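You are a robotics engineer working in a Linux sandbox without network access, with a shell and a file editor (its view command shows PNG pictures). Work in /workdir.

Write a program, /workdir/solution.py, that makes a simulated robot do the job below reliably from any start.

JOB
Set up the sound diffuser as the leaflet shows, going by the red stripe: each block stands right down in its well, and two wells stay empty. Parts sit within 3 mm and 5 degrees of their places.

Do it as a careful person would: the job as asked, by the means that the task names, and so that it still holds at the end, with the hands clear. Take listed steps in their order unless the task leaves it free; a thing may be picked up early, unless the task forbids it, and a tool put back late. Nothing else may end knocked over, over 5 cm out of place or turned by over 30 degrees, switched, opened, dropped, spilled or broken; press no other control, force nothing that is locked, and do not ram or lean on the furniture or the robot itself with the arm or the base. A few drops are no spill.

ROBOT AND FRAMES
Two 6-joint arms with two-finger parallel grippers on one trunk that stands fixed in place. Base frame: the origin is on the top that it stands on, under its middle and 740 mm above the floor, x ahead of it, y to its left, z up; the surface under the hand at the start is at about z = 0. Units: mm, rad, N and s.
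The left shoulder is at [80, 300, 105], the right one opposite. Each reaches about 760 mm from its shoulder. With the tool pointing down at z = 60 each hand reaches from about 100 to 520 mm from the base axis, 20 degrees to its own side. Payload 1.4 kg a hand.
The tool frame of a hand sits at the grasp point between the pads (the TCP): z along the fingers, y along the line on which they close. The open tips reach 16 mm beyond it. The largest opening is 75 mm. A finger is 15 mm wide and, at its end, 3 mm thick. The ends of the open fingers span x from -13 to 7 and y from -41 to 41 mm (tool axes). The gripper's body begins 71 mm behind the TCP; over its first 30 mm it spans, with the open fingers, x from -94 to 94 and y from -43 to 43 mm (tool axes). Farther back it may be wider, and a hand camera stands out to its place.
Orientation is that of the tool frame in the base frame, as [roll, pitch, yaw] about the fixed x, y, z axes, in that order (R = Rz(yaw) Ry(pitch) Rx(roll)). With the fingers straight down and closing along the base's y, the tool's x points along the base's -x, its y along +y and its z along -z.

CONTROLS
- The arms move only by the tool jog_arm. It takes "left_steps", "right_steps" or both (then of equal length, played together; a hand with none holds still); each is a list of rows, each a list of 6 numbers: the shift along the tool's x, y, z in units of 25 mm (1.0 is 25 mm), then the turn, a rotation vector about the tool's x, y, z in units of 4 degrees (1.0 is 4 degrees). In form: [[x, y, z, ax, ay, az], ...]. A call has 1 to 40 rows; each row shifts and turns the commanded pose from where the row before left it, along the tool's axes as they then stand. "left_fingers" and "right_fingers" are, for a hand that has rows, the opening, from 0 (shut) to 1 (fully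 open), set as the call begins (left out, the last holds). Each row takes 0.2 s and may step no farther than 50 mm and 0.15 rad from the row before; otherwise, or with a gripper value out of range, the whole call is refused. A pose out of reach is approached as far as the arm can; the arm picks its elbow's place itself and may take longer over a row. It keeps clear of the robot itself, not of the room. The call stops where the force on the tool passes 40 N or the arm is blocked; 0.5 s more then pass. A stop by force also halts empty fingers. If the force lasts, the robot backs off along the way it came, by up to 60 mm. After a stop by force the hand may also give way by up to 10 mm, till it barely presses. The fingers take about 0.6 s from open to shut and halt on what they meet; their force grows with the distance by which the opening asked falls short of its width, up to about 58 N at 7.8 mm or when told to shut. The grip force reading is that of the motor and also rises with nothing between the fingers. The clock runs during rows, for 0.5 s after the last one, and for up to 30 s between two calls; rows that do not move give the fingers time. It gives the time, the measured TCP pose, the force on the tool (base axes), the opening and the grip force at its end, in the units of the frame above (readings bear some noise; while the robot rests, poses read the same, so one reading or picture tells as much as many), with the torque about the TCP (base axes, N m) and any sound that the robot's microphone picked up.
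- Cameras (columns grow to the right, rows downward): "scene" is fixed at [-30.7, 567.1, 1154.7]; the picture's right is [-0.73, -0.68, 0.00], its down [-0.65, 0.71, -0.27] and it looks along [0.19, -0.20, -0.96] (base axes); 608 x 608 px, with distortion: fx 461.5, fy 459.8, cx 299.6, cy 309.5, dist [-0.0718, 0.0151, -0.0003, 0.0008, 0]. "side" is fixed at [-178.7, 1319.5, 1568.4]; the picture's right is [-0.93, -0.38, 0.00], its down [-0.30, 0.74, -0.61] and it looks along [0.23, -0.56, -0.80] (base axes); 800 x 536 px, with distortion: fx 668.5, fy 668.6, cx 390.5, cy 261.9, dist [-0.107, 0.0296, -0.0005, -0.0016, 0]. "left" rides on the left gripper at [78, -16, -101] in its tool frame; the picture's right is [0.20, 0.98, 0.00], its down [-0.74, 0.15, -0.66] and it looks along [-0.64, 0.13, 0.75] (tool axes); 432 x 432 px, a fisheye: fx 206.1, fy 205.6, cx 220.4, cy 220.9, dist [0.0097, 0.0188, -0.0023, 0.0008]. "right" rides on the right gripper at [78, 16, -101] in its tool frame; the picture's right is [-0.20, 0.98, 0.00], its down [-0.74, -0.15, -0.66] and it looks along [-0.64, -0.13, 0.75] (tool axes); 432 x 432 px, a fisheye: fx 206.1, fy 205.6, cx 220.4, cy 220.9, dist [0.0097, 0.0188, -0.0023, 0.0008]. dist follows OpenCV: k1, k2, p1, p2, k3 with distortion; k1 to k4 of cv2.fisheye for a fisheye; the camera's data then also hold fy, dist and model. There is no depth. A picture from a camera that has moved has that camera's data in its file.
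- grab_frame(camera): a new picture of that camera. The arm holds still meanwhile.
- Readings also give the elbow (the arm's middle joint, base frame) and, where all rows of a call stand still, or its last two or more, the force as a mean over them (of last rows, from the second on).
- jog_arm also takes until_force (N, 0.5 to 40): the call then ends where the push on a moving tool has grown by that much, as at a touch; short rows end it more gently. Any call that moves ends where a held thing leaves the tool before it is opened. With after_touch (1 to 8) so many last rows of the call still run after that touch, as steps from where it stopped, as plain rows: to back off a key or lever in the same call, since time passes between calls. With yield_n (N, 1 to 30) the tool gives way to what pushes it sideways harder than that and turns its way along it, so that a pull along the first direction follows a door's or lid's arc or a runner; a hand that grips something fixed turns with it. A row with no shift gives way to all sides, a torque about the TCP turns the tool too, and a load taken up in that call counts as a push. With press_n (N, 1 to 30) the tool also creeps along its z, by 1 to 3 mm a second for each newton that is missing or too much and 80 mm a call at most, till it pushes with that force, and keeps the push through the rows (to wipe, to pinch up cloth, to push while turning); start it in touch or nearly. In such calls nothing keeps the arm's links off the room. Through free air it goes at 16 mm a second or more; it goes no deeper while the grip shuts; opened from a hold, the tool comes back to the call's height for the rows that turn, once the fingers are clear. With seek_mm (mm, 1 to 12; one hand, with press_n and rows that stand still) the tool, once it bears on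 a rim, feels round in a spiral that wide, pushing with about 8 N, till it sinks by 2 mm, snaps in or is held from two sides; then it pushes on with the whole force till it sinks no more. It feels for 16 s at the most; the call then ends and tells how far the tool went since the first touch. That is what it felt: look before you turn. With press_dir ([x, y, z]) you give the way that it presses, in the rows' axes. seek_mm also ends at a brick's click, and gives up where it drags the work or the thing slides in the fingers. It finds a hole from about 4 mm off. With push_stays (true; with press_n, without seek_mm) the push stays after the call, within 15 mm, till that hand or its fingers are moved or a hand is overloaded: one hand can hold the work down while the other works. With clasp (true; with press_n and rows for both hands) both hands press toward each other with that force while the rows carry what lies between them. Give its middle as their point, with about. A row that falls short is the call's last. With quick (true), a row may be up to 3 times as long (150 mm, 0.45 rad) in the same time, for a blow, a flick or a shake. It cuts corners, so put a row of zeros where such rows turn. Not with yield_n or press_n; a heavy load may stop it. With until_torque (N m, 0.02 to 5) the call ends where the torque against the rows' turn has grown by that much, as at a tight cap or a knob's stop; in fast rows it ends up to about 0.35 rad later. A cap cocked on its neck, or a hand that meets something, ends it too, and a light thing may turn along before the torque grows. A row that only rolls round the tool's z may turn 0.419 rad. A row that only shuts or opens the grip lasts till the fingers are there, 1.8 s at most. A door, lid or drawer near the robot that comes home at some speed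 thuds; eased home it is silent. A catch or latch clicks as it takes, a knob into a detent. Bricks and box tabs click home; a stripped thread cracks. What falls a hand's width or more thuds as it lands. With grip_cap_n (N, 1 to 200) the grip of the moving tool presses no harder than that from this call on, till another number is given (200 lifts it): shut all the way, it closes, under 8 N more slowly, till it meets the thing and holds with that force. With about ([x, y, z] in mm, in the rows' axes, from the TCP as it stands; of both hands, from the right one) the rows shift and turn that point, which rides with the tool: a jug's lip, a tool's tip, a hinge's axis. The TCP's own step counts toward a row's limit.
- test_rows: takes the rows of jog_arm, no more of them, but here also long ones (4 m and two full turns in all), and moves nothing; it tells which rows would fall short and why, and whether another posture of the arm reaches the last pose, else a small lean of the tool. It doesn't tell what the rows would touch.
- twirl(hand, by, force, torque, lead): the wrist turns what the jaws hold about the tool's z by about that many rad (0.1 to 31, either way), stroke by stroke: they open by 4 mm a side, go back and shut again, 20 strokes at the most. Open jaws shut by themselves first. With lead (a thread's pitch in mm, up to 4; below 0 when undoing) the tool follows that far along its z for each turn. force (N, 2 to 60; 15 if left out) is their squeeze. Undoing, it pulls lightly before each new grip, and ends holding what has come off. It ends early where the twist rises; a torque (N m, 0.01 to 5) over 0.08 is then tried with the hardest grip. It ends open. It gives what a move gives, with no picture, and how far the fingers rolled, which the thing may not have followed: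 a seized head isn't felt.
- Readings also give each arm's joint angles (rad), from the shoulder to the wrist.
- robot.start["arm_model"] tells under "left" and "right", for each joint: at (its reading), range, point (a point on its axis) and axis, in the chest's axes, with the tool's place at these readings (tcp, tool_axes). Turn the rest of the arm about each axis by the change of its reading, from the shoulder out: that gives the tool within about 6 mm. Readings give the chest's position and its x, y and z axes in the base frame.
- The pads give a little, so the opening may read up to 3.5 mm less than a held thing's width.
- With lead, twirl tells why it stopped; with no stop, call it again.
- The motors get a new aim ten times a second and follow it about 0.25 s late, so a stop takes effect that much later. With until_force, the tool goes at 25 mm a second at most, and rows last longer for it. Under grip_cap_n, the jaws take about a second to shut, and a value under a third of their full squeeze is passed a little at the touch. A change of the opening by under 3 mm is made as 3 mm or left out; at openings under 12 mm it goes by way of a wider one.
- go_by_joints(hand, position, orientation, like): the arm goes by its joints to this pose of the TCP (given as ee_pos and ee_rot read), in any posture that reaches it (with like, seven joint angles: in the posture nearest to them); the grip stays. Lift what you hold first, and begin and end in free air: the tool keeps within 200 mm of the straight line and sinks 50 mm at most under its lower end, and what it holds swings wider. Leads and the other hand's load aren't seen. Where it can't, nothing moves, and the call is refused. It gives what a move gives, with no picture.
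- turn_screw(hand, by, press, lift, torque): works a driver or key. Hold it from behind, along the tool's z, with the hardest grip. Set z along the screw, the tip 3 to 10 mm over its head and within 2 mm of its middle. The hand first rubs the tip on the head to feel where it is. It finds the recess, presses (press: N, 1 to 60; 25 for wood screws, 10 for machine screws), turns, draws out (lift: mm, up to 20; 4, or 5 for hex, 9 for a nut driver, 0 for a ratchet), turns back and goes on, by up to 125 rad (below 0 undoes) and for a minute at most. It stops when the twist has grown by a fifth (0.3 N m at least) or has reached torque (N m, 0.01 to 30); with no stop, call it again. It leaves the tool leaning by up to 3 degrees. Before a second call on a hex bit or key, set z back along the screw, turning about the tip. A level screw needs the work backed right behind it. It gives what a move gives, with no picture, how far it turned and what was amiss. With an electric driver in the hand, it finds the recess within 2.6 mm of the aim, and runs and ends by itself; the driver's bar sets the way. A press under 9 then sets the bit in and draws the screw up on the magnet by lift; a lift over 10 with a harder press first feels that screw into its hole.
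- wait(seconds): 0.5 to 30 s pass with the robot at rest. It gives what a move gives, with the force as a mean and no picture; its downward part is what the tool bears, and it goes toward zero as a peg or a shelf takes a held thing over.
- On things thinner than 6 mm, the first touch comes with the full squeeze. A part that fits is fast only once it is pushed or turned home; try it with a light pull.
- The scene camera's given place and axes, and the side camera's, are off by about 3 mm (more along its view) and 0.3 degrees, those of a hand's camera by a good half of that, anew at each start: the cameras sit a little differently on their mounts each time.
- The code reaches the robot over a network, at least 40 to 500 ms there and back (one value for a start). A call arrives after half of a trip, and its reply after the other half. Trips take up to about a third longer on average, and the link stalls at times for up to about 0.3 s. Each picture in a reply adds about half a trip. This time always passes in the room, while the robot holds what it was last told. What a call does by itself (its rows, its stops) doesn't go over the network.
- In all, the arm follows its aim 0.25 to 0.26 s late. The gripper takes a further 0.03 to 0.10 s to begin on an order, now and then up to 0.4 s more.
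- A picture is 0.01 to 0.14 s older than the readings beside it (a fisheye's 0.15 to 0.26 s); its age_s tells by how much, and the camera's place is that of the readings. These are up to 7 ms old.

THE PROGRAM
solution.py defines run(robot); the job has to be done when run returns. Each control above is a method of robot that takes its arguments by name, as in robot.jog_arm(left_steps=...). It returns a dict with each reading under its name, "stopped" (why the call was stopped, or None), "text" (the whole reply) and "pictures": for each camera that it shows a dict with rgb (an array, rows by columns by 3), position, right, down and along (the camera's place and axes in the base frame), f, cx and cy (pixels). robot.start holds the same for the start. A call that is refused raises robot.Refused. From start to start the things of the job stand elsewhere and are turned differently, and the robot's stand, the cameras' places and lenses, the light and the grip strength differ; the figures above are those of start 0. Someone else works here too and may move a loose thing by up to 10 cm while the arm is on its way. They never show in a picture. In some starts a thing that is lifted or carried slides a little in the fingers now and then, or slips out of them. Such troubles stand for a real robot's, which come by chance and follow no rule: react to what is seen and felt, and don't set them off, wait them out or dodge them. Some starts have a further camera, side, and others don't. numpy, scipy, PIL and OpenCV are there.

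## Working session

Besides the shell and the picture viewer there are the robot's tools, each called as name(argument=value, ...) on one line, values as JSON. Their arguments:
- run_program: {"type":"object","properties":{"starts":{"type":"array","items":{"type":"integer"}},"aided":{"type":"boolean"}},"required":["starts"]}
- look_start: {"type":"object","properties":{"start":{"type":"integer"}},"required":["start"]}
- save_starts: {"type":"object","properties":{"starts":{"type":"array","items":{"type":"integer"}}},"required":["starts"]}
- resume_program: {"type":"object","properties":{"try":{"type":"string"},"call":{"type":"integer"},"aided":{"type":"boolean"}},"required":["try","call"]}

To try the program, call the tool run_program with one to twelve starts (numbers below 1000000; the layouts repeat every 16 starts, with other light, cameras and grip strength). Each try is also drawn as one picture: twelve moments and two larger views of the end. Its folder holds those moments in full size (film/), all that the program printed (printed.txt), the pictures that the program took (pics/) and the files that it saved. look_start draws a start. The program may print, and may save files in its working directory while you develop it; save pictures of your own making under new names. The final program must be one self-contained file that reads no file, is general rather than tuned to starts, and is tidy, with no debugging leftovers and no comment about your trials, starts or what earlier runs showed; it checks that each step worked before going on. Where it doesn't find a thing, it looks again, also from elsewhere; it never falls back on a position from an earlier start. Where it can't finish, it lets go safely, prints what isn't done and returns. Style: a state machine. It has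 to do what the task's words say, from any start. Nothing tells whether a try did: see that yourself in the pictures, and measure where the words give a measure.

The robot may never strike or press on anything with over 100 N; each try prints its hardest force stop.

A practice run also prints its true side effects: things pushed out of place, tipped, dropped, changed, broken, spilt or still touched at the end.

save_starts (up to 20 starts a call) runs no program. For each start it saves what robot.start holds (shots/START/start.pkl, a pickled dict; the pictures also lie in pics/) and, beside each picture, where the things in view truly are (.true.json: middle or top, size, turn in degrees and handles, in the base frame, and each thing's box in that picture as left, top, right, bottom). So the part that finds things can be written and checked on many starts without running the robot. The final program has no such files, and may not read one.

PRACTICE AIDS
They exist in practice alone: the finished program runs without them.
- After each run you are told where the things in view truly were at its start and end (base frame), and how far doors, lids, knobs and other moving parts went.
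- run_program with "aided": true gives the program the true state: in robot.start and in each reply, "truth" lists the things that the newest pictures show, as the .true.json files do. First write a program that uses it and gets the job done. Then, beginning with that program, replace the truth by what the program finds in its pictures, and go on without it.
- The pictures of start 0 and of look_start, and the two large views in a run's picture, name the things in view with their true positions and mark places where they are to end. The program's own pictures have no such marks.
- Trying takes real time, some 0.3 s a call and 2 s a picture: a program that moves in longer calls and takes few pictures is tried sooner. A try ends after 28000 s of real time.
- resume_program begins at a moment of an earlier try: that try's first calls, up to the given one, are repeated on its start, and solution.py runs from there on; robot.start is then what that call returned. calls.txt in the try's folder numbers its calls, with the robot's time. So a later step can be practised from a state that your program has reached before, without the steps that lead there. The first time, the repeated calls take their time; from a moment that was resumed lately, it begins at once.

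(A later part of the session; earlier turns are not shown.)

```bash
cd /workdir && cat src/p1*.py
```

```text
# ---------------------------------------------------------------- pictures

# One finger as seen from the hand camera (tool frame, y from the pad), and the gripper's body.
FINGER_HULL = np.array([(8, -1, 15), (8, 3, 15), (0, -1, 15), (8, 20, -36), (7, 23, -64),
                        (8, 0, -66), (-60, 0, -50), (-60, 20, -66)], float)
PALM_HULL = np.array(list(itertools.product((-94.0, 8.0), (-46.0, 46.0), (-150.0, -66.0))))
FINGER_TIP = 16.0  # beyond the grasp point


class View:
    """A picture with its camera."""

    def __init__(self, picture):
        self.rgb = np.asarray(picture["rgb"], np.float32)
        self.focal = np.array([picture["f"], picture.get("fy", picture["f"])], float)
        self.middle = np.array([picture["cx"], picture["cy"]], float)
        self.dist = np.r_[np.asarray(picture.get("dist", ()), float), np.zeros(5)]
        self.fisheye = picture.get("model") == "fisheye"
        axes = np.array([picture["right"], picture["down"], picture["along"]], float).T
        self.pose = pose(picture["position"], Rotation.from_matrix(axes).as_matrix())
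        self.light = np.ones(3)
        self.usable = np.ones(self.rgb.shape[:2], np.uint8)
        if self.fisheye:
            self.usable[norm(self.pixels() - self.middle) > 1.13 * self.focal[0]] = 0

    def pixels(self, step=1):
        rows, cols = self.usable.shape
        return np.stack(np.meshgrid(np.arange(0.0, cols, step), np.arange(0.0, rows, step)), -1)

    def _stretch(self, angle):
        k, square = self.dist, angle * angle
        return 1 + square * (k[0] + square * (k[1] + square * (k[2] + square * k[3])))

    def _distort(self, flat):
        k, a, b = self.dist, flat[..., 0], flat[..., 1]
        square = np.minimum(a * a + b * b, 2.0)
        radial = 1 + square * (k[0] + square * (k[1] + square * k[4]))
        return np.stack([a * radial + 2 * k[2] * a * b + k[3] * (square + 2 * a * a),
                         b * radial + 2 * k[3] * a * b + k[2] * (square + 2 * b * b)], -1)

    def project(self, points):
        local = (np.asarray(points, float) - self.pose[:3, 3]) @ self.pose[:3, :3]
        if self.fisheye:
            off = norm(local[..., :2]) + 1e-9
            angle = np.arctan2(off, local[..., 2])
            flat = local[..., :2] * (angle * self._stretch(angle) / off)[..., None]
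        else:
            flat = self._distort(local[..., :2] / np.maximum(local[..., 2:], 1.0))
        return flat * self.focal + self.middle

    def rays(self, pixels):
        seen = (np.asarray(pixels, float) - self.middle) / self.focal
        if self.fisheye:
            angle = radius = norm(seen) + 1e-9
            for _ in range(6):
                angle = radius / self._stretch(np.minimum(angle, 1.5))
            local = np.concatenate([seen * (np.sin(angle) / radius)[..., None],
                                    np.cos(angle)[..., None]], -1)
        else:
            flat = seen
            for _ in range(6):
                flat = flat + seen - self._distort(flat)
            local = np.concatenate([flat, np.ones_like(flat[..., :1])], -1)
            local /= norm(local)[..., None]
        return local @ self.pose[:3, :3].T

    def on_level(self, pixels, z):
        """Where the rays through these pixels meet the level plane at height z."""
        rays, eye = self.rays(pixels), self.pose[:3, 3]
        return eye + rays * (z - eye[2]) / np.minimum(rays[..., 2:], -1e-3)

    def shows(self, pixels):
        return sample(self.usable, pixels, cv2.INTER_NEAREST) > 0

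    def mask_hull(self, points, margin):
        """Marks the picture as unusable where the convex hull of these points covers it."""
        share = np.linspace(0, 1, 5)[:, None]
        cover = np.zeros_like(self.usable)
        for a, b, c in itertools.combinations(points, 3):
            outline = np.vstack([p + share * (q - p) for p, q in ((a, b), (b, c), (c, a))])
            cv2.fillPoly(cover, [np.rint(self.project(outline)).astype(np.int32)], 1)
        self.usable[cv2.dilate(cover, np.ones((2 * margin + 1,) * 2, np.uint8)) > 0] = 0

    def mask_balls(self, balls):
        for ball in balls:
            radius = ball[3] * self.focal[0] / norm(ball[:3] - self.pose[:3, 3])
            column, row = np.clip(self.project(ball[:3]), -9999, 9999)
            cv2.circle(self.usable, (int(column), int(row)), int(radius + 2), 0, -1)

    def mask_gripper(self, tool, opening):
        self.mask_hull(apply(tool, PALM_HULL), 2)
        for side in (-1, 1):
            self.mask_hull(apply(tool, (FINGER_HULL + (0, opening / 2, 0)) * (1, side, 1)), 2)

    def measure_light(self, bodies):
        """Takes brightness and colour cast from the bare table."""
        scene, pixels = Scene(bodies), self.pixels(4)
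        ground = self.on_level(pixels, 0)
        bare = (scene.owner[scene.render(self, 4)] == -1) & self.shows(pixels)
        bare &= (np.abs(ground[..., :2] - np.mean(WORK_AREA, 1)) < (250, 450)).all(-1)
        seen = self.rgb[::4, ::4][bare]
        if len(seen) > 100:
            hue = np.log((seen[:, ::2] + 8) / (seen[:, 1:2] + 8))
            off = norm(hue - np.median(hue, 0))
            self.light = np.median(seen[off <= np.median(off)], 0) / PAINT["table"][0]

    def chances(self):
        """How well each material, facing up or sideways, explains each pixel (rows, cols, m, 2)."""
        def traits(rgb):
            logs = np.log(rgb + 3)
            return np.stack([logs[..., 0] - logs[..., 1], logs[..., 2] - logs[..., 1],
                             np.log(rgb.mean(-1) + 3)], -1)

        seen = traits(cv2.GaussianBlur(self.rgb, (0, 0), 0.7))
        out = np.zeros(seen.shape[:2] + (len(PAINT), 2), np.float32)
        for m, (top, side, hue) in enumerate(PAINT.values()):
            for k, (rgb, width, shade) in enumerate([(top, (hue, 1.3 * hue, 0.12), 0.2),
                                                     (side, (1.3 * hue, 1.9 * hue, 0.2), 0.32)]):
                for step in (-2, -1, 0, 1, 2):
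                    lit = np.minimum(rgb * self.light * np.exp(shade * step), 255)
                    off = (seen - np.float32(traits(lit))) / np.float32(width)
                    out[..., m, k] += (np.exp(-0.5 * np.einsum("rcn,rcn->rc", off, off))
                                       * np.float32(0.5 * np.exp(-0.7 * step ** 2) / np.prod(width)))
        return out * (self.usable / (out.sum(3).max(2) + 0.5))[..., None, None]

    def chance_of(self, material):
        return self.chances[:, :, MATERIALS.index(material)].sum(2)

    def mask_room(self):
        """Leaves only the table and what stands on it; returns the table's outline."""
        bare = ndimage.binary_opening(self.chance_of("table") > 0.5, iterations=2)
        labels = ndimage.label(ndimage.binary_dilation(bare, iterations=4))[0]
        top = np.argwhere(labels == np.bincount(labels[bare], minlength=1).argmax())[:, ::-1]
        hull = cv2.convexHull(top.astype(np.int32))[:, 0]
        self.usable &= cv2.fillConvexPoly(np.zeros_like(self.usable), hull, 1)
        self.chances *= self.usable[..., None, None]
        return self.on_level(hull, 0)


def sample(image, pixels, how=cv2.INTER_LINEAR):
    flat = np.asarray(pixels, np.float32).reshape(-1, 2)
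    padded = np.zeros((len(flat) // 1000 + 1, 1000, 2), np.float32)
    padded.reshape(-1, 2)[:len(flat)] = np.clip(flat, -9, 9999)
    values = cv2.remap(image, padded, None, how).reshape(-1, *image.shape[2:])[:len(flat)]
    return values.reshape(np.shape(pixels)[:-1] + image.shape[2:])


class Scene:
    """The faces of some bodies, for ray casting. The last two are the table and the unknown."""

    def __init__(self, bodies):
        self.boxes = [box for body in bodies for box in body.boxes()]
        owners = [i for i, body in enumerate(bodies) for _ in body.parts]
        materials = [MATERIALS.index(material) for _, _, material in self.boxes]
        self.owner = np.r_[np.repeat(owners, 6), -1, -2].astype(int)
        self.material = np.r_[np.repeat(materials, 6), 0, 0].astype(int)
        self.normal = np.vstack([np.vstack([T[:3, :3].T, -T[:3, :3].T]) for T, _, _ in self.boxes]
                                + [[(0, 0, 1), (0, 0, 1)]])

    def cast(self, eye, rays):
        """The face that each ray meets first, and how far off."""
        flat = rays.reshape(-1, 3).astype(np.float32)
        depth = eye[2] / np.maximum(-flat[:, 2], 1e-3) + 20
        face = len(self.owner) - 1 - (flat[:, 2] < -0.25)
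        for k, (T, half, _) in enumerate(self.boxes):
            towards = apply(T, CORNERS * half) - eye
            towards /= norm(towards)[:, None]
            axis = towards.mean(0) / norm(towards.mean(0))
            near = np.flatnonzero(flat @ axis.astype(np.float32) >= (towards @ axis).min() - 1e-5)
            local = T[:3, :3].T.astype(np.float32) @ flat[near].T
            slope = 1 / np.where(np.abs(local) < 1e-7, 1e-7, local)
            middle = (T[:3, :3].T @ (T[:3, 3] - eye)).astype(np.float32)[:, None] * slope
            width = half.astype(np.float32)[:, None] * np.abs(slope)
            entries = middle - width
            entry = entries.max(0)
            hit = np.flatnonzero((entry < (middle + width).min(0)) & (entry > 0)
                                 & (entry < depth[near] - 0.01))
            which = entries[:, hit].argmax(0)
            depth[near[hit]] = entry[hit]
            face[near[hit]] = 6 * k + which + 3 * (local[which, hit] > 0)
        return face.reshape(rays.shape[:-1]), depth.reshape(rays.shape[:-1])

    def render(self, view, step):
        return self.cast(view.pose[:3, 3], view.rays(view.pixels(step)))[0]

    def colours(self, view, learn):
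        """The colour of every face: as painted or, with learn, as the picture shows it."""
        upward = np.clip(1.3 * self.normal[:, 2:], 0, 1)
        paint = np.array([looks[:2] for looks in PAINT.values()])[self.material]
        colours = (upward * paint[:, 0] + (1 - upward) * paint[:, 1]) * view.light
        if learn:
            faces = self.render(view, 2)
            inner = ndimage.minimum_filter(faces, 3) == ndimage.maximum_filter(faces, 3)
            inner &= view.usable[::2, ::2] > 0
            faces, seen = faces[inner], view.rgb[::2, ::2][inner]
            for face in np.flatnonzero(np.bincount(faces, minlength=1) >= 5):
                colours[face] = np.median(seen[faces == face], 0)
        return np.minimum(colours, 255).astype(np.float32)


# ---------------------------------------------------------------- fitting models to edges

PROFILE_STEP = 0.5
PROFILE_HALF = 7


def box_edges(T, half, eye):
    """The edges of a box that face the eye; of a thin rod or a low wall only the telling ones."""
    local_eye = apply(inverse(T), eye)
    for axis in range(3):
        a, b = (axis + 1) % 3, (axis + 2) % 3
        if half[axis] < 5:
            continue
        for sign_a, sign_b in itertools.product((-1, 1), repeat=2):
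            if sign_a * local_eye[a] < half[a] and sign_b * local_eye[b] < half[b]:
                continue
            middle = T[:3, a] * sign_a * half[a] + T[:3, b] * sign_b * half[b]
            if max(half[a], half[b]) < 2 and middle[2] < 1:
                continue
            if half.min() < 2 and half[2] > 2 and middle[2] > 1:
                continue
            if half[2] < 1 and middle[2] < 0:
                continue
            yield T[:3, 3] + middle + np.outer((-1, 1), T[:3, axis] * half[axis])


class Edges:
    """Points on the visible edges of bodies.

    For each, match holds how well the picture fits the expected profile across the edge when
    that is shifted by each of shifts (pixels).
    """

    def __init__(self, view, bodies, others, reach):
        scene, eye = Scene(list(bodies) + list(others)), view.pose[:3, 3]
        points, along, owner = self._candidates(view, bodies, 5.0 if view.fisheye else 2.5)
        pixel = view.project(points)
        tangent = view.project(points + along) - pixel
        normal = tangent[:, ::-1] * (1, -1) / (norm(tangent)[:, None] + 1e-9)
        distance = norm(points - eye)
        keep = scene.cast(eye, (points - eye) / distance[:, None])[1] > distance - 0.6
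        for side in (-1, 0, 1):
            keep &= view.shows(pixel + normal * side * PROFILE_HALF * PROFILE_STEP)
        self.points, self.owner = points[keep], owner[keep]
        self.pixel, self.normal = pixel[keep], normal[keep]
        self.gradient = np.stack([((view.project(self.points + step) - self.pixel)
                                   * self.normal).sum(1) for step in np.eye(3)], 1)
        steps = int(reach / PROFILE_STEP)
        self.shifts = np.arange(-steps, steps + 1) * PROFILE_STEP
        self.match = np.zeros((len(self.points), len(self.shifts)))
        self.contrast = np.zeros(len(self.points))
        if len(self.points):
            self._correlate(view, scene, reach <= 6, steps)

    @staticmethod
    def _candidates(view, bodies, spacing):
        eye = view.pose[:3, 3]
        points, along, owner = [np.zeros((0, 3))], [np.zeros((0, 3))], []
        for index, body in enumerate(bodies):
            for T, half, _ in body.boxes():
                for start, end in box_edges(T, half, eye):
                    length = norm(np.diff(view.project([start, end]), axis=0))[0]
                    count = int(min(length, 400) / spacing)
                    share = (np.arange(count)[:, None] + 0.75) / (count + 0.5)
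                    points.append(start + share * (end - start))
                    along.append(np.tile((end - start) / norm(end - start), (count, 1)))
                    owner += [index] * count
        return np.vstack(points), np.vstack(along), np.array(owner, int)

    def _across(self, offsets):
        return self.pixel[:, None] + self.normal[:, None] * offsets[None, :, None]

    def _correlate(self, view, scene, learn, steps):
        fine = np.arange(-2 * PROFILE_HALF - 4, 2 * PROFILE_HALF + 4) + 0.5
        faces = scene.cast(view.pose[:3, 3], view.rays(self._across(fine * PROFILE_STEP / 2)))[0]
        model = ndimage.gaussian_filter1d(scene.colours(view, learn)[faces], 3.2, 1, mode="nearest")
        model = (model[:, 3:-3:2] + model[:, 4:-2:2]) / 2
        model -= model.mean(1, keepdims=True)
        size = model.shape[1]
        pixels = self._across(np.arange(-steps - PROFILE_HALF, steps + PROFILE_HALF + 1)
                              * PROFILE_STEP)
        slide = np.lib.stride_tricks.sliding_window_view
        seen = slide(sample(view.rgb, pixels), size, 1)
        seen = seen - seen.mean(3, keepdims=True)
        model_power = np.square(model).sum((1, 2))[:, None]
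        floor = np.maximum(0.015 * model_power, 3 * size * 1.5)
        seen_power = np.square(seen).sum((2, 3)) + floor
        match = np.einsum("nscl,nlc->ns", seen, model) / np.sqrt(seen_power * model_power + 1e-6)
        self.contrast = np.sqrt(model_power[:, 0] / (3 * size))
        self.match = match * slide(view.shows(pixels), size, 1).all(2)
        self.match[self.contrast < 2] = 0

    def join(self, other):
        for name in ("points", "owner", "pixel", "normal", "gradient", "match", "contrast"):
            setattr(self, name, np.concatenate([getattr(self, name), getattr(other, name)]))
        return self

    def jacobian(self, origin):
        """Shift of each point across its edge for a twist about origin."""
        return np.hstack([self.gradient, np.cross(self.points - origin, self.gradient)])

    def support(self, shifts, slack):
        """Summed match for each row of candidate shifts, each allowed to be off by slack."""
        score = np.clip((self.match - 0.6) / 0.35, 0, 1) ** 2
        score = ndimage.maximum_filter1d(score, 2 * int(slack / PROFILE_STEP) + 1, 1)
        score = np.pad(score, ((0, 0), (1, 1)))
        index = np.rint((shifts - self.shifts[0]) / PROFILE_STEP).astype(int) + 1
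        return score[np.arange(len(score)), np.clip(index, 0, score.shape[1] - 1)].sum(-1)

    def nearest(self, expected, width):
        """The best matching shift near the expected one, with a weight from 0 to 1."""
        left, middle, right = self.match[:, :-2], self.match[:, 1:-1], self.match[:, 2:]
        shifts = self.shifts[1:-1]
        merit = middle - 0.05 * np.square((shifts - expected[:, None]) / width)
        merit[(middle < left) | (middle <= right) | (middle < 0.6)] = -np.inf
        at = np.arange(len(merit)), merit.argmax(1)
        bend = np.minimum(left[at] - 2 * middle[at] + right[at], -1e-6)
        found = shifts[at[1]] + PROFILE_STEP * np.clip((left[at] - right[at]) / (2 * bend), -1, 1)
        weight = np.clip((middle[at] - 0.6) / 0.3, 0, 1) * np.isfinite(merit[at])
        return found, weight * np.clip(1 - np.square((found - expected) / (2.5 * width)), 0, 1) ** 2


class Outline(Edges):
    """The edges of a block in the hand's uneven shade: wherever its smooth faces end."""

    ROUNDING = 0.35  # pixels by which a rounded edge seems to lie inside a sharp one
    GAP, DEPTH = 5, 11  # the stretch inside an edge that has to be smooth, in profile steps

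    def _correlate(self, view, scene, learn, steps):
        margin, lag = self.GAP + self.DEPTH, self.GAP + self.DEPTH // 2
        towards = (view.project(self.points.mean(0)) - self.pixel) * self.normal
        inward = np.sign(towards.sum(1, keepdims=True))
        pixels = self._across(np.arange(-steps - margin, steps + margin + 1) * PROFILE_STEP)
        pixels += (self.ROUNDING * inward * self.normal)[:, None]
        along = self.normal[:, None, ::-1] * (1, -1)
        seen = np.mean([sample(view.rgb, pixels + k * along) for k in range(-2, 3)], 0)
        slope = norm(ndimage.gaussian_filter1d(seen, 1.2, 1, order=1)) + 1e-6
        rough = ndimage.maximum_filter1d(slope, self.DEPTH, 1)
        rough = np.where(inward > 0, np.roll(rough, -lag, 1), np.roll(rough, lag, 1))
        clear, peak = ndimage.maximum_filter1d([slope / (slope + rough + 0.3), slope], 5, 2)
        match = clear * slope / peak * ndimage.minimum_filter1d(view.shows(pixels), 9, 1)
        self.match, self.contrast[:] = match[:, margin:-margin], np.inf


class Fit:
    """Moves bodies and a camera, within their spreads, till the edges lie on those of the views.

    loose pairs each body to be matched with the covariance of its pose (None if it is known);
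    others only hide things. camera is the covariance of the first view's pose. Afterwards
    share and count tell how much of each body's edges was found.
    """

    EDGE_NOISE = 0.9

    def __init__(self, views, loose, others, reaches, search, camera=None, finder=Edges):
        self.views, self.others, self.finder = views, others, finder
        self.bodies = [body for body, _ in loose]
        self.free = [(thing, thing.pose, cov) for thing, cov in [(views[0], camera)] + loose
                     if cov is not None]
        for number, reach in enumerate(reaches):
            self._improve(reach, search if number == 0 else 0)

    def _improve(self, reach, search):
        edges = functools.reduce(Edges.join, (self.finder(view, self.bodies, self.others, reach)
                                              for view in self.views))
        size = 6 * len(self.free)
        J, prior, moved = np.zeros((len(edges.points), size)), np.zeros((size, size)), np.zeros(size)
        for k, (thing, start, cov) in enumerate(self.free):
            part = slice(6 * k, 6 * k + 6)
            sign = -1 if thing in self.views else (edges.owner == self.bodies.index(thing))[:, None]
            J[:, part] = sign * edges.jacobian(thing.pose[:3, 3])
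            prior[part, part] = np.linalg.inv(cov)
            moved[part] = twist_between(start, thing.pose)
        step = np.zeros(size)
        if search:
            step[:6] = self._search(edges, J[:, :6], self.free[0][2], search)
        for width in np.geomspace(2.0 if search else reach / 2, 0.7, 8):
            found, weight = edges.nearest(J @ step, width)
            weighted = J.T * weight / max(self.EDGE_NOISE, width) ** 2
            step = np.linalg.solve(weighted @ J + prior, weighted @ found - prior @ moved)
        for k, (thing, _, _) in enumerate(self.free):
            thing.pose = nudged(thing.pose, step[6 * k:6 * k + 6])
        self.edges, self.error = edges, found - J @ step
        self.good = (weight > 0.2) & (np.abs(self.error) < 1.0)

    @staticmethod
    def _search(edges, J, cov, tries):
        """The twist with the most support, by rounds of ever narrower random guesses."""
        random, root = np.random.default_rng(0), np.linalg.cholesky(cov)
        best = np.zeros((1, 6))
        for scale, slack, kept in ((1.2, 2.0, 40), (0.4, 1.5, 20), (0.15, 1.0, 10), (0.06, 0.5, 1)):
            guesses = best[random.integers(len(best), size=tries)]
            guesses = np.vstack([best, guesses + scale * random.standard_normal((tries, 6))])
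            merit = edges.support(guesses @ (J @ root).T, slack) - 0.3 * np.square(guesses).sum(1)
            best = guesses[np.argsort(-merit)[:kept]]
        return root @ best[0]

    def _of(self, body):
        clear = self.edges.contrast >= 3
        return clear if body is None else clear & (self.edges.owner == self.bodies.index(body))

    def count(self, body=None):
        return int(self.good[self._of(body)].sum())

    def share(self, body=None):
        return self.count(body) / max(1, self._of(body).sum())

    def merit(self, body, enough=15):
        return self.share(body) * min(1.0, self.count(body) / enough)
```

```bash
cd /workdir && cat dev/lib.py dev/hooks.py dev/jobhooks.py dev/build.sh dev/see.py dev/ends.py dev/sum.py
```

```text
import glob,sys,pickle,time,json,os
os.environ.setdefault('OMP_NUM_THREADS','1');os.environ.setdefault('OPENBLAS_NUM_THREADS','1')
sys.path.insert(0,'/workdir/dev')
for _f in sorted(glob.glob('/workdir/src/p*.py')): exec(compile(open(_f).read(),_f,'exec'))
from mont import mont
np.set_printoptions(suppress=True,precision=2,linewidth=170)
def logpics(run,cam='left'):
    D=pickle.load(open(f'/workdir/runs/{run}/log.pkl','rb'))
    return [(e['d']['pictures'][cam],e) for e in D['log'] if e['kind']=='pic' and e['cam']==cam],D
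def rd(d,h='left'): return pose(d[h+'_ee_pos'],Rotation.from_euler('xyz',d[h+'_ee_rot']).as_matrix())
def draw(view,bodies=(),fit=None,s=2,crop=None):
    im=view.rgb[...,::-1].astype(np.uint8).copy();im[view.usable==0]=(im[view.usable==0]*[1,.6,.6]).astype(np.uint8)
    im=cv2.resize(im,None,fx=s,fy=s,interpolation=cv2.INTER_CUBIC)
    def P(p): return tuple(int(v) for v in np.rint(((np.clip(p,-2000,2000)+.5)*s-.5)*16))
    if bodies:
        e=Edges(view,bodies,[],6.5)
        for p in e.pixel: cv2.circle(im,P(p),10,(255,0,255),-1,cv2.LINE_AA,4)
    if fit:
        e=fit.edges
        for p,g in zip(e.pixel,fit.good): cv2.circle(im,P(p),14,(0,255,0) if g else (0,0,255),-1,cv2.LINE_AA,4)
    if crop is not None: im=im[int(crop[1]*s):int(crop[3]*s),int(crop[0]*s):int(crop[2]*s)]
    return im[::-1,::-1].copy() if view.fisheye else im
KIND={'short block':'white','medium block':'orange','long block':'teal','extra long block':'brown'}
def truth_bodies(things,fill=True):
    fr=None;bl=[]
    for t in things:
        if 'frame' in t['name']: fr=make_frame(level_pose(*t['centre'][:2],0,(t['yaw']+90)*DEG))
        elif t['name'] in KIND: bl.append(make_block(KIND[t['name']],level_pose(*t['centre'][:2],sum(t['foot_top_z'])/2,t['yaw']*DEG)))
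    if fill and len(bl)==15:
        def ex(a,b,k): return make_block('brown',level_pose(*(a.centre+(a.centre-b.centre)*k)[:2],65,0))
        bl+=[ex(bl[13],bl[14],1),ex(bl[12],bl[11],1),ex(bl[12],bl[11],2)]
    return fr,bl
def shot(i,cam='scene'):
    d=pickle.load(open(f'/workdir/shots/{i}/start.pkl','rb'))
    if cam not in d['pictures']: return None,None,None,d
    return (View(d['pictures'][cam]),*truth_bodies(json.load(open(f'/workdir/shots/{i}/pics/000_scene.true.json'))['things']),d)
def load(run):
    d=sorted(glob.glob(f'/workdir/runs/{run}*'))[-1]
    D=pickle.load(open(d+'/log.pkl','rb'))
    for n,k,e in D['log']:
        for p in e['pictures'].values(): p['rgb']=cv2.imdecode(p['rgb'],1)
    return D

def _mk(t):
    if t is None: return None
    b={'frame':make_frame,'leaflet':make_leaflet,'tray':make_tray}.get(t[0],lambda p:make_block(t[0],p))(t[1]);b.trust=t[2];return b
def snap(D,n):
    """view, world, snapshot at call n"""
    s=next(s for s in D['snaps'] if s['n']==n);st=D['start'];e=D['log'][n-1][2]
    w=World();w.frame=_mk(s['frame']);w.leaflet=_mk(s['leaflet']);w.trays=list(map(_mk,s['trays']));w.loose=list(map(_mk,s['loose']));w.seated=list(s['seated']);w.plan=s['plan'] or {}
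    kin=Kinematics(st,'left');cal=Calibration(kin,View(st['pictures']['left']).pose);e_=s['errors'];cal.errors=e_ if len(e_)==19 else np.r_[e_[:9],0,0,0,e_[9:15],-1]
    s=dict(s,cal=cal,tool=cal.tool(s['joints']),held=_mk(s['held']),block=_mk(s['block']))
    if s['whole']:
        v=View(e['pictures']['scene']);v.rgb=cv2.imdecode(s['whole'][0],1).astype(np.float32);v.usable=cv2.imdecode(s['whole'][1],0)
    else:
        v=View(e['pictures']['left']);v.pose=cal.camera(s['joints']);v.mask_gripper(s['tool'],s['opening'])
    v.measure_light(w.bodies())
    if s['whole']: w.table=Table(v,[],w.bodies())
    else:
        k=[x['n'] for x in D['snaps'] if x['whole'] and x['n']<n]
        if k:
            if ('tab',k[-1]) not in D: D['tab',k[-1]]=snap(D,k[-1])[1].table
            w.table=D['tab',k[-1]]
    return v,w,s
def load_case(c):
    v=View(c['pic']);v.pose=c['pose'];v.usable=c['usable'].copy();v.light=c['light']
    return v,_mk(c['held']),c['tool'],list(map(_mk,c['bodies']))

# ======== development hooks
import pickle, time, traceback
np.set_printoptions(suppress=True, precision=1, linewidth=190)
LOGF=__import__('sys').stdout if globals().get('REPLAY') else open('log.txt','w')
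def say(*a): print(*a,file=LOGF,flush=True)
U6=np.r_[1,1,1,DEG,DEG,DEG]
class Rec:
    def __init__(s,r): s.r=r;s.start=r.start;s.Refused=r.Refused;s.log=[];s.t=0;s.snaps=[]
    def __getattr__(s,n):
        def f(**k):
            try: d=getattr(s.r,n)(**k)
            except s.Refused as e: say('   !! REFUSED',e);raise
            s.t=d.get('time_s',s.t)
            e={a:b for a,b in d.items() if a!='pictures'}
            e['pictures']={c:{**p,'rgb':cv2.imencode('.png',p['rgb'])[1]} for c,p in d.get('pictures',{}).items()}
            s.log.append((n,k,e))
            odd={a:b for a,b in d.items() if b and not a.startswith(('left_','right_','chest','left joints','right joints')) and a not in('text','time_s','pictures','truth')}
            if odd: say('   !!',len(s.log),n,str(odd)[:300])
            return d
        return f
def hook(cls,name,after):
    get,put=(globals().__getitem__,globals().__setitem__) if cls is None else (lambda n:getattr(cls,n),lambda n,v:setattr(cls,n,v))
    f=get(name)
    def g(*a,**k):
        r=f(*a,**k);after(r,*a,**k);return r
    g.__name__=name;put(name,g)
LAST={};FITS=[]
def pstr(plan): return plan and ' '.join(''.join(plan.get((r,c),'.')[0] for c in range(5)) for r in range(4))
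def bstr(b): return f"{b.kind[0]}({b.centre[0]:.0f},{b.centre[1]:.0f},{b.centre[2]:.0f}|{wrap(yaw_of(b.pose),np.pi/2)/DEG:.0f},{tilt_of(b.pose)/DEG:.0f}|{b.trust:.1f})"
hook(Fit,'__init__',lambda r,s,*a,**k:(LAST.update(fit=s),FITS.append(s),FITS.__delitem__(slice(0,-5))))
def fstr(f): return f"{f.count(f.bodies[0])}/{f.share(f.bodies[0]):.2f}"+(f"/{f.share():.2f}" if len(f.bodies)>1 else '')
hook(Calibration,'learn',lambda r,s,q,c:say('   cal',len(REC.log),fstr(LAST['fit']),round(r,1),s.errors/np.r_[[DEG]*6,U6,U6,1]))
hook(None,'read_leaflet',lambda r,v:r[0] and say('   leaflet',pstr(r[0]),r[1].centre))
def _diff(name):
    f=getattr(World,name)
    def g(s,v,*a,**k):
        old={id(b):(b,b.pose) for b in s.loose};r=f(s,v,*a,**k);now={id(b) for b in s.loose}
        say('  ',name,len(REC.log),len(s.loose),' '.join(['-'+bstr(b) for i,(b,_) in old.items() if i not in now]+['+'+bstr(b) for b in s.loose if id(b) not in old]
            +[f'~{bstr(b)}{norm(b.centre-old[id(b)][1][:3,3]):.0f}' for b in s.loose if name=='confirm' and id(b) in old and norm(b.centre-old[id(b)][1][:3,3])>4]),
            [t.centre[:2].tolist() for t in s.trays] if name=='take_stock' and not v.fisheye else 'doubt '+' '.join(map(bstr,r[1])) if name=='confirm' and r[1] else '')
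        return r
    setattr(World,name,g)
_diff('take_stock');_diff('confirm');_diff('examine')
def _fol(r,s,legs,*a,**k):
    say('   move',len(REC.log),'t',REC.t,s.tool[:3,3],'err',twist_between(s.kin.forward(legs[-1][-1]),s.kin.forward(s.joints))/U6,'F',s.reply['left_ft_force'],'w',s.opening,'' if r else 'FAILED')
hook(Arm,'follow',_fol)
hook(Arm,'fingers',lambda r,s,o,**k:say('   fingers',o,s.opening,s.reply['left_finger_force'],s.reply.get('left_mean force')))
hook(Planner,'route',lambda r,s,a,b,*x:r is None and say('   NO ROUTE',a,b))
hook(Planner,'line',lambda r,s,a,b,p:r is None and say('   NO LINE',a,b[:3,3]))
#JOBHOOKS
def run(robot):
    global REC
    REC=Rec(robot);t=time.time()
    try: Job(REC).run()
    except Exception: traceback.print_exc(file=LOGF);print('CRASH')
    finally:
        print('END t',REC.t,'calls',len(REC.log),'real',round(time.time()-t),'cpu',round(time.process_time()))
        if not globals().get('REPLAY'): pickle.dump(dict(start=robot.start,log=REC.log,snaps=REC.snaps),open('log.pkl','wb'))
def hstr(h): return f"{h.centre} {np.arctan2(h.pose[0,2],-h.pose[2,2])/DEG:.1f}"
hook(None,'match_load',lambda r,v,h,*a:say('   load',len(REC.log),hstr(h),'->',hstr(r),f'd {r.offset(h):.1f} trust {r.trust:.2f}',' '.join(map(fstr,FITS[-3:]))))
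hook(Stuck,'__init__',lambda r,s,m:say('Stuck:',m))
hook(World,'check_seats',lambda r,s,v,w:say('   seats',len(REC.log),len(v),len(s.seated)))
hook(Job,'aim',lambda r,s,v:say('   aim',len(REC.log),r,foot_of(s.load()[0])-foot_of(s.held.at(s.place)),fstr(LAST['fit']),s.world.frame.centre[:2],round(yaw_of(s.world.frame.pose)/DEG,1)))
def _state(r,s,n):
    x=''
    if n=='park' and s.held: x=bstr(s.held.at(s.place))+f' lean {tilt_of(s.target(0))/DEG:.0f}'
    if n in('choose','approach','rearrange') and s.block is not None and r and r.__name__ in('approach','take'):
        T=s.block.pose@s.grasp
        x=f"{bstr(s.block)} {s.well} grasp {s.grasp[:3,3]} lean {tilt_of(T)/DEG:.0f} head {np.arctan2(-T[0,1],T[1,1])/DEG:.0f} gap {clearance(T[None],hand_cloud(PICK_OPENING),s.world.bodies(but=s.block))}"
    say(n.upper(),len(REC.log),'->',r and r.__name__,x)
for _n in 'withdraw find_frame calibrate read_plan survey search choose rearrange approach take missed dropped carry park gauge align insert release set_down inspect give_up finish'.split():
    hook(Job,_n,lambda r,s,_n=_n:_state(r,s,_n))
def _bd(b): return None if b is None else (b.kind,b.pose.copy(),b.trust)
def _snap(r,s):
    w=s.world
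    REC.snaps.append(dict(n=len(REC.log),by=[f.name for f in traceback.extract_stack() if hasattr(Job,f.name)],errors=s.calibration.errors.copy(),joints=s.arm.joints.copy(),opening=s.arm.opening,
        frame=_bd(w.frame),leaflet=_bd(w.leaflet),trays=list(map(_bd,w.trays)),loose=list(map(_bd,w.loose)),seated=list(w.seated),plan=w.plan,held=_bd(s.held),block=_bd(s.block),well=s.well,
        whole=None if r.fisheye else (cv2.imencode('.png',r.rgb.astype(np.uint8))[1],cv2.imencode('.png',r.usable)[1])))
hook(Job,'look',_snap);hook(Job,'overview',_snap)
#!/bin/bash
# build.sh [clean]
cd /workdir
cat src/p*.py > solution.py
if [ "$1" != clean ]; then sed '/#JOBHOOKS/r dev/jobhooks.py' dev/hooks.py >> solution.py; fi
python3 -m py_compile solution.py && wc -l solution.py
exec(open('/workdir/dev/lib.py').read())
# see.py run [raw] [full] n...
a=sys.argv[2:];raw='raw' in a;full='full' in a;D=load(sys.argv[1]);ims=[]
for n in [int(x) for x in a if x.isdigit()]:
    v,w,s=snap(D,n);B=w.bodies()+([s['held'].at(s['tool']@s['held'].pose)] if s['held'] else [])
    if raw: v.usable[:]=1
    im=draw(v,() if raw else B,crop=None if full or not v.fisheye else (66,0,366,260))
    if ims: im=cv2.resize(im,ims[0].shape[1::-1])
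    cv2.putText(im,str(n),(5,25),0,.8,(0,0,255),2);ims.append(im)
c=min(len(ims),2 if full else 3)
while len(ims)%c: ims.append(0*ims[0])
cv2.imwrite('/workdir/v/a.png',np.vstack([np.hstack(ims[i:i+c]) for i in range(0,len(ims),c)]))
import sys,glob,cv2,numpy as np
# the middle inspection picture of each try
ims=[]
for d in sorted(sum((glob.glob(f'/workdir/runs/{a}*') for a in sys.argv[1:]),[])):
    f=sorted(glob.glob(d+'/pics/*_left.png'))
    if len(f)<2: print(d,len(f));continue
    im=cv2.resize(cv2.imread(f[-2])[::-1,::-1][190:430,80:350],None,fx=1.5,fy=1.5,interpolation=cv2.INTER_CUBIC)
    cv2.putText(im,d.split('start')[-1]+' '+f[-2].split('/')[-1][:3],(5,25),0,.8,(0,0,255),2);ims.append(im)
while len(ims)%4: ims.append(0*ims[0])
cv2.imwrite('/workdir/v/a.png',np.vstack([np.hstack(ims[i:i+4]) for i in range(0,len(ims),4)]))
import sys,re,glob
# one line per block: states in short
S=dict(CHOOSE='C',APPROACH='A',TAKE='T',CARRY='c',GAUGE='g',ALIGN='a',INSERT='I',RELEASE='R',SURVEY='',SEARCH='[S]',REARRANGE='X',PARK='p',SET_DOWN='D',MISSED='[M]',FIND_FRAME='[F]',DROPPED='[DROP]',CALIBRATE='[cal]',READ_PLAN='[read]',WITHDRAW='',FINISH='[fin]')
for d in sorted(sum((glob.glob(f'/workdir/runs/{a}*') for a in sys.argv[1:]),[])):
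    out=''
    for l in open(d+'/log.txt'):
        m=re.match(r'([A-Z_]+) (\d+) -> (\w+) ?(.*)',l)
        if m:
            out+=S.get(m[1],'['+m[1].lower()+']')
            if m[1]=='APPROACH' and m[3]=='take': out+='<'+m[4][0]+''.join(re.findall(r'\((\d), (\d)\)',m[4])[0] if re.findall(r'\((\d), (\d)\)',m[4]) else '')+'>'
            if m[1]=='RELEASE': out+=m[2]+' '
        elif l.startswith('   aim'): out+='.'
        elif '!!' in l: out+='!'
        elif 'NO ROUTE' in l or 'NO LINE' in l: out+='?'
        elif re.match(r'\S*(Error|Stuck|Refused)',l): out+=' '+l.strip()
    print(d.split('/')[-1],out)
```

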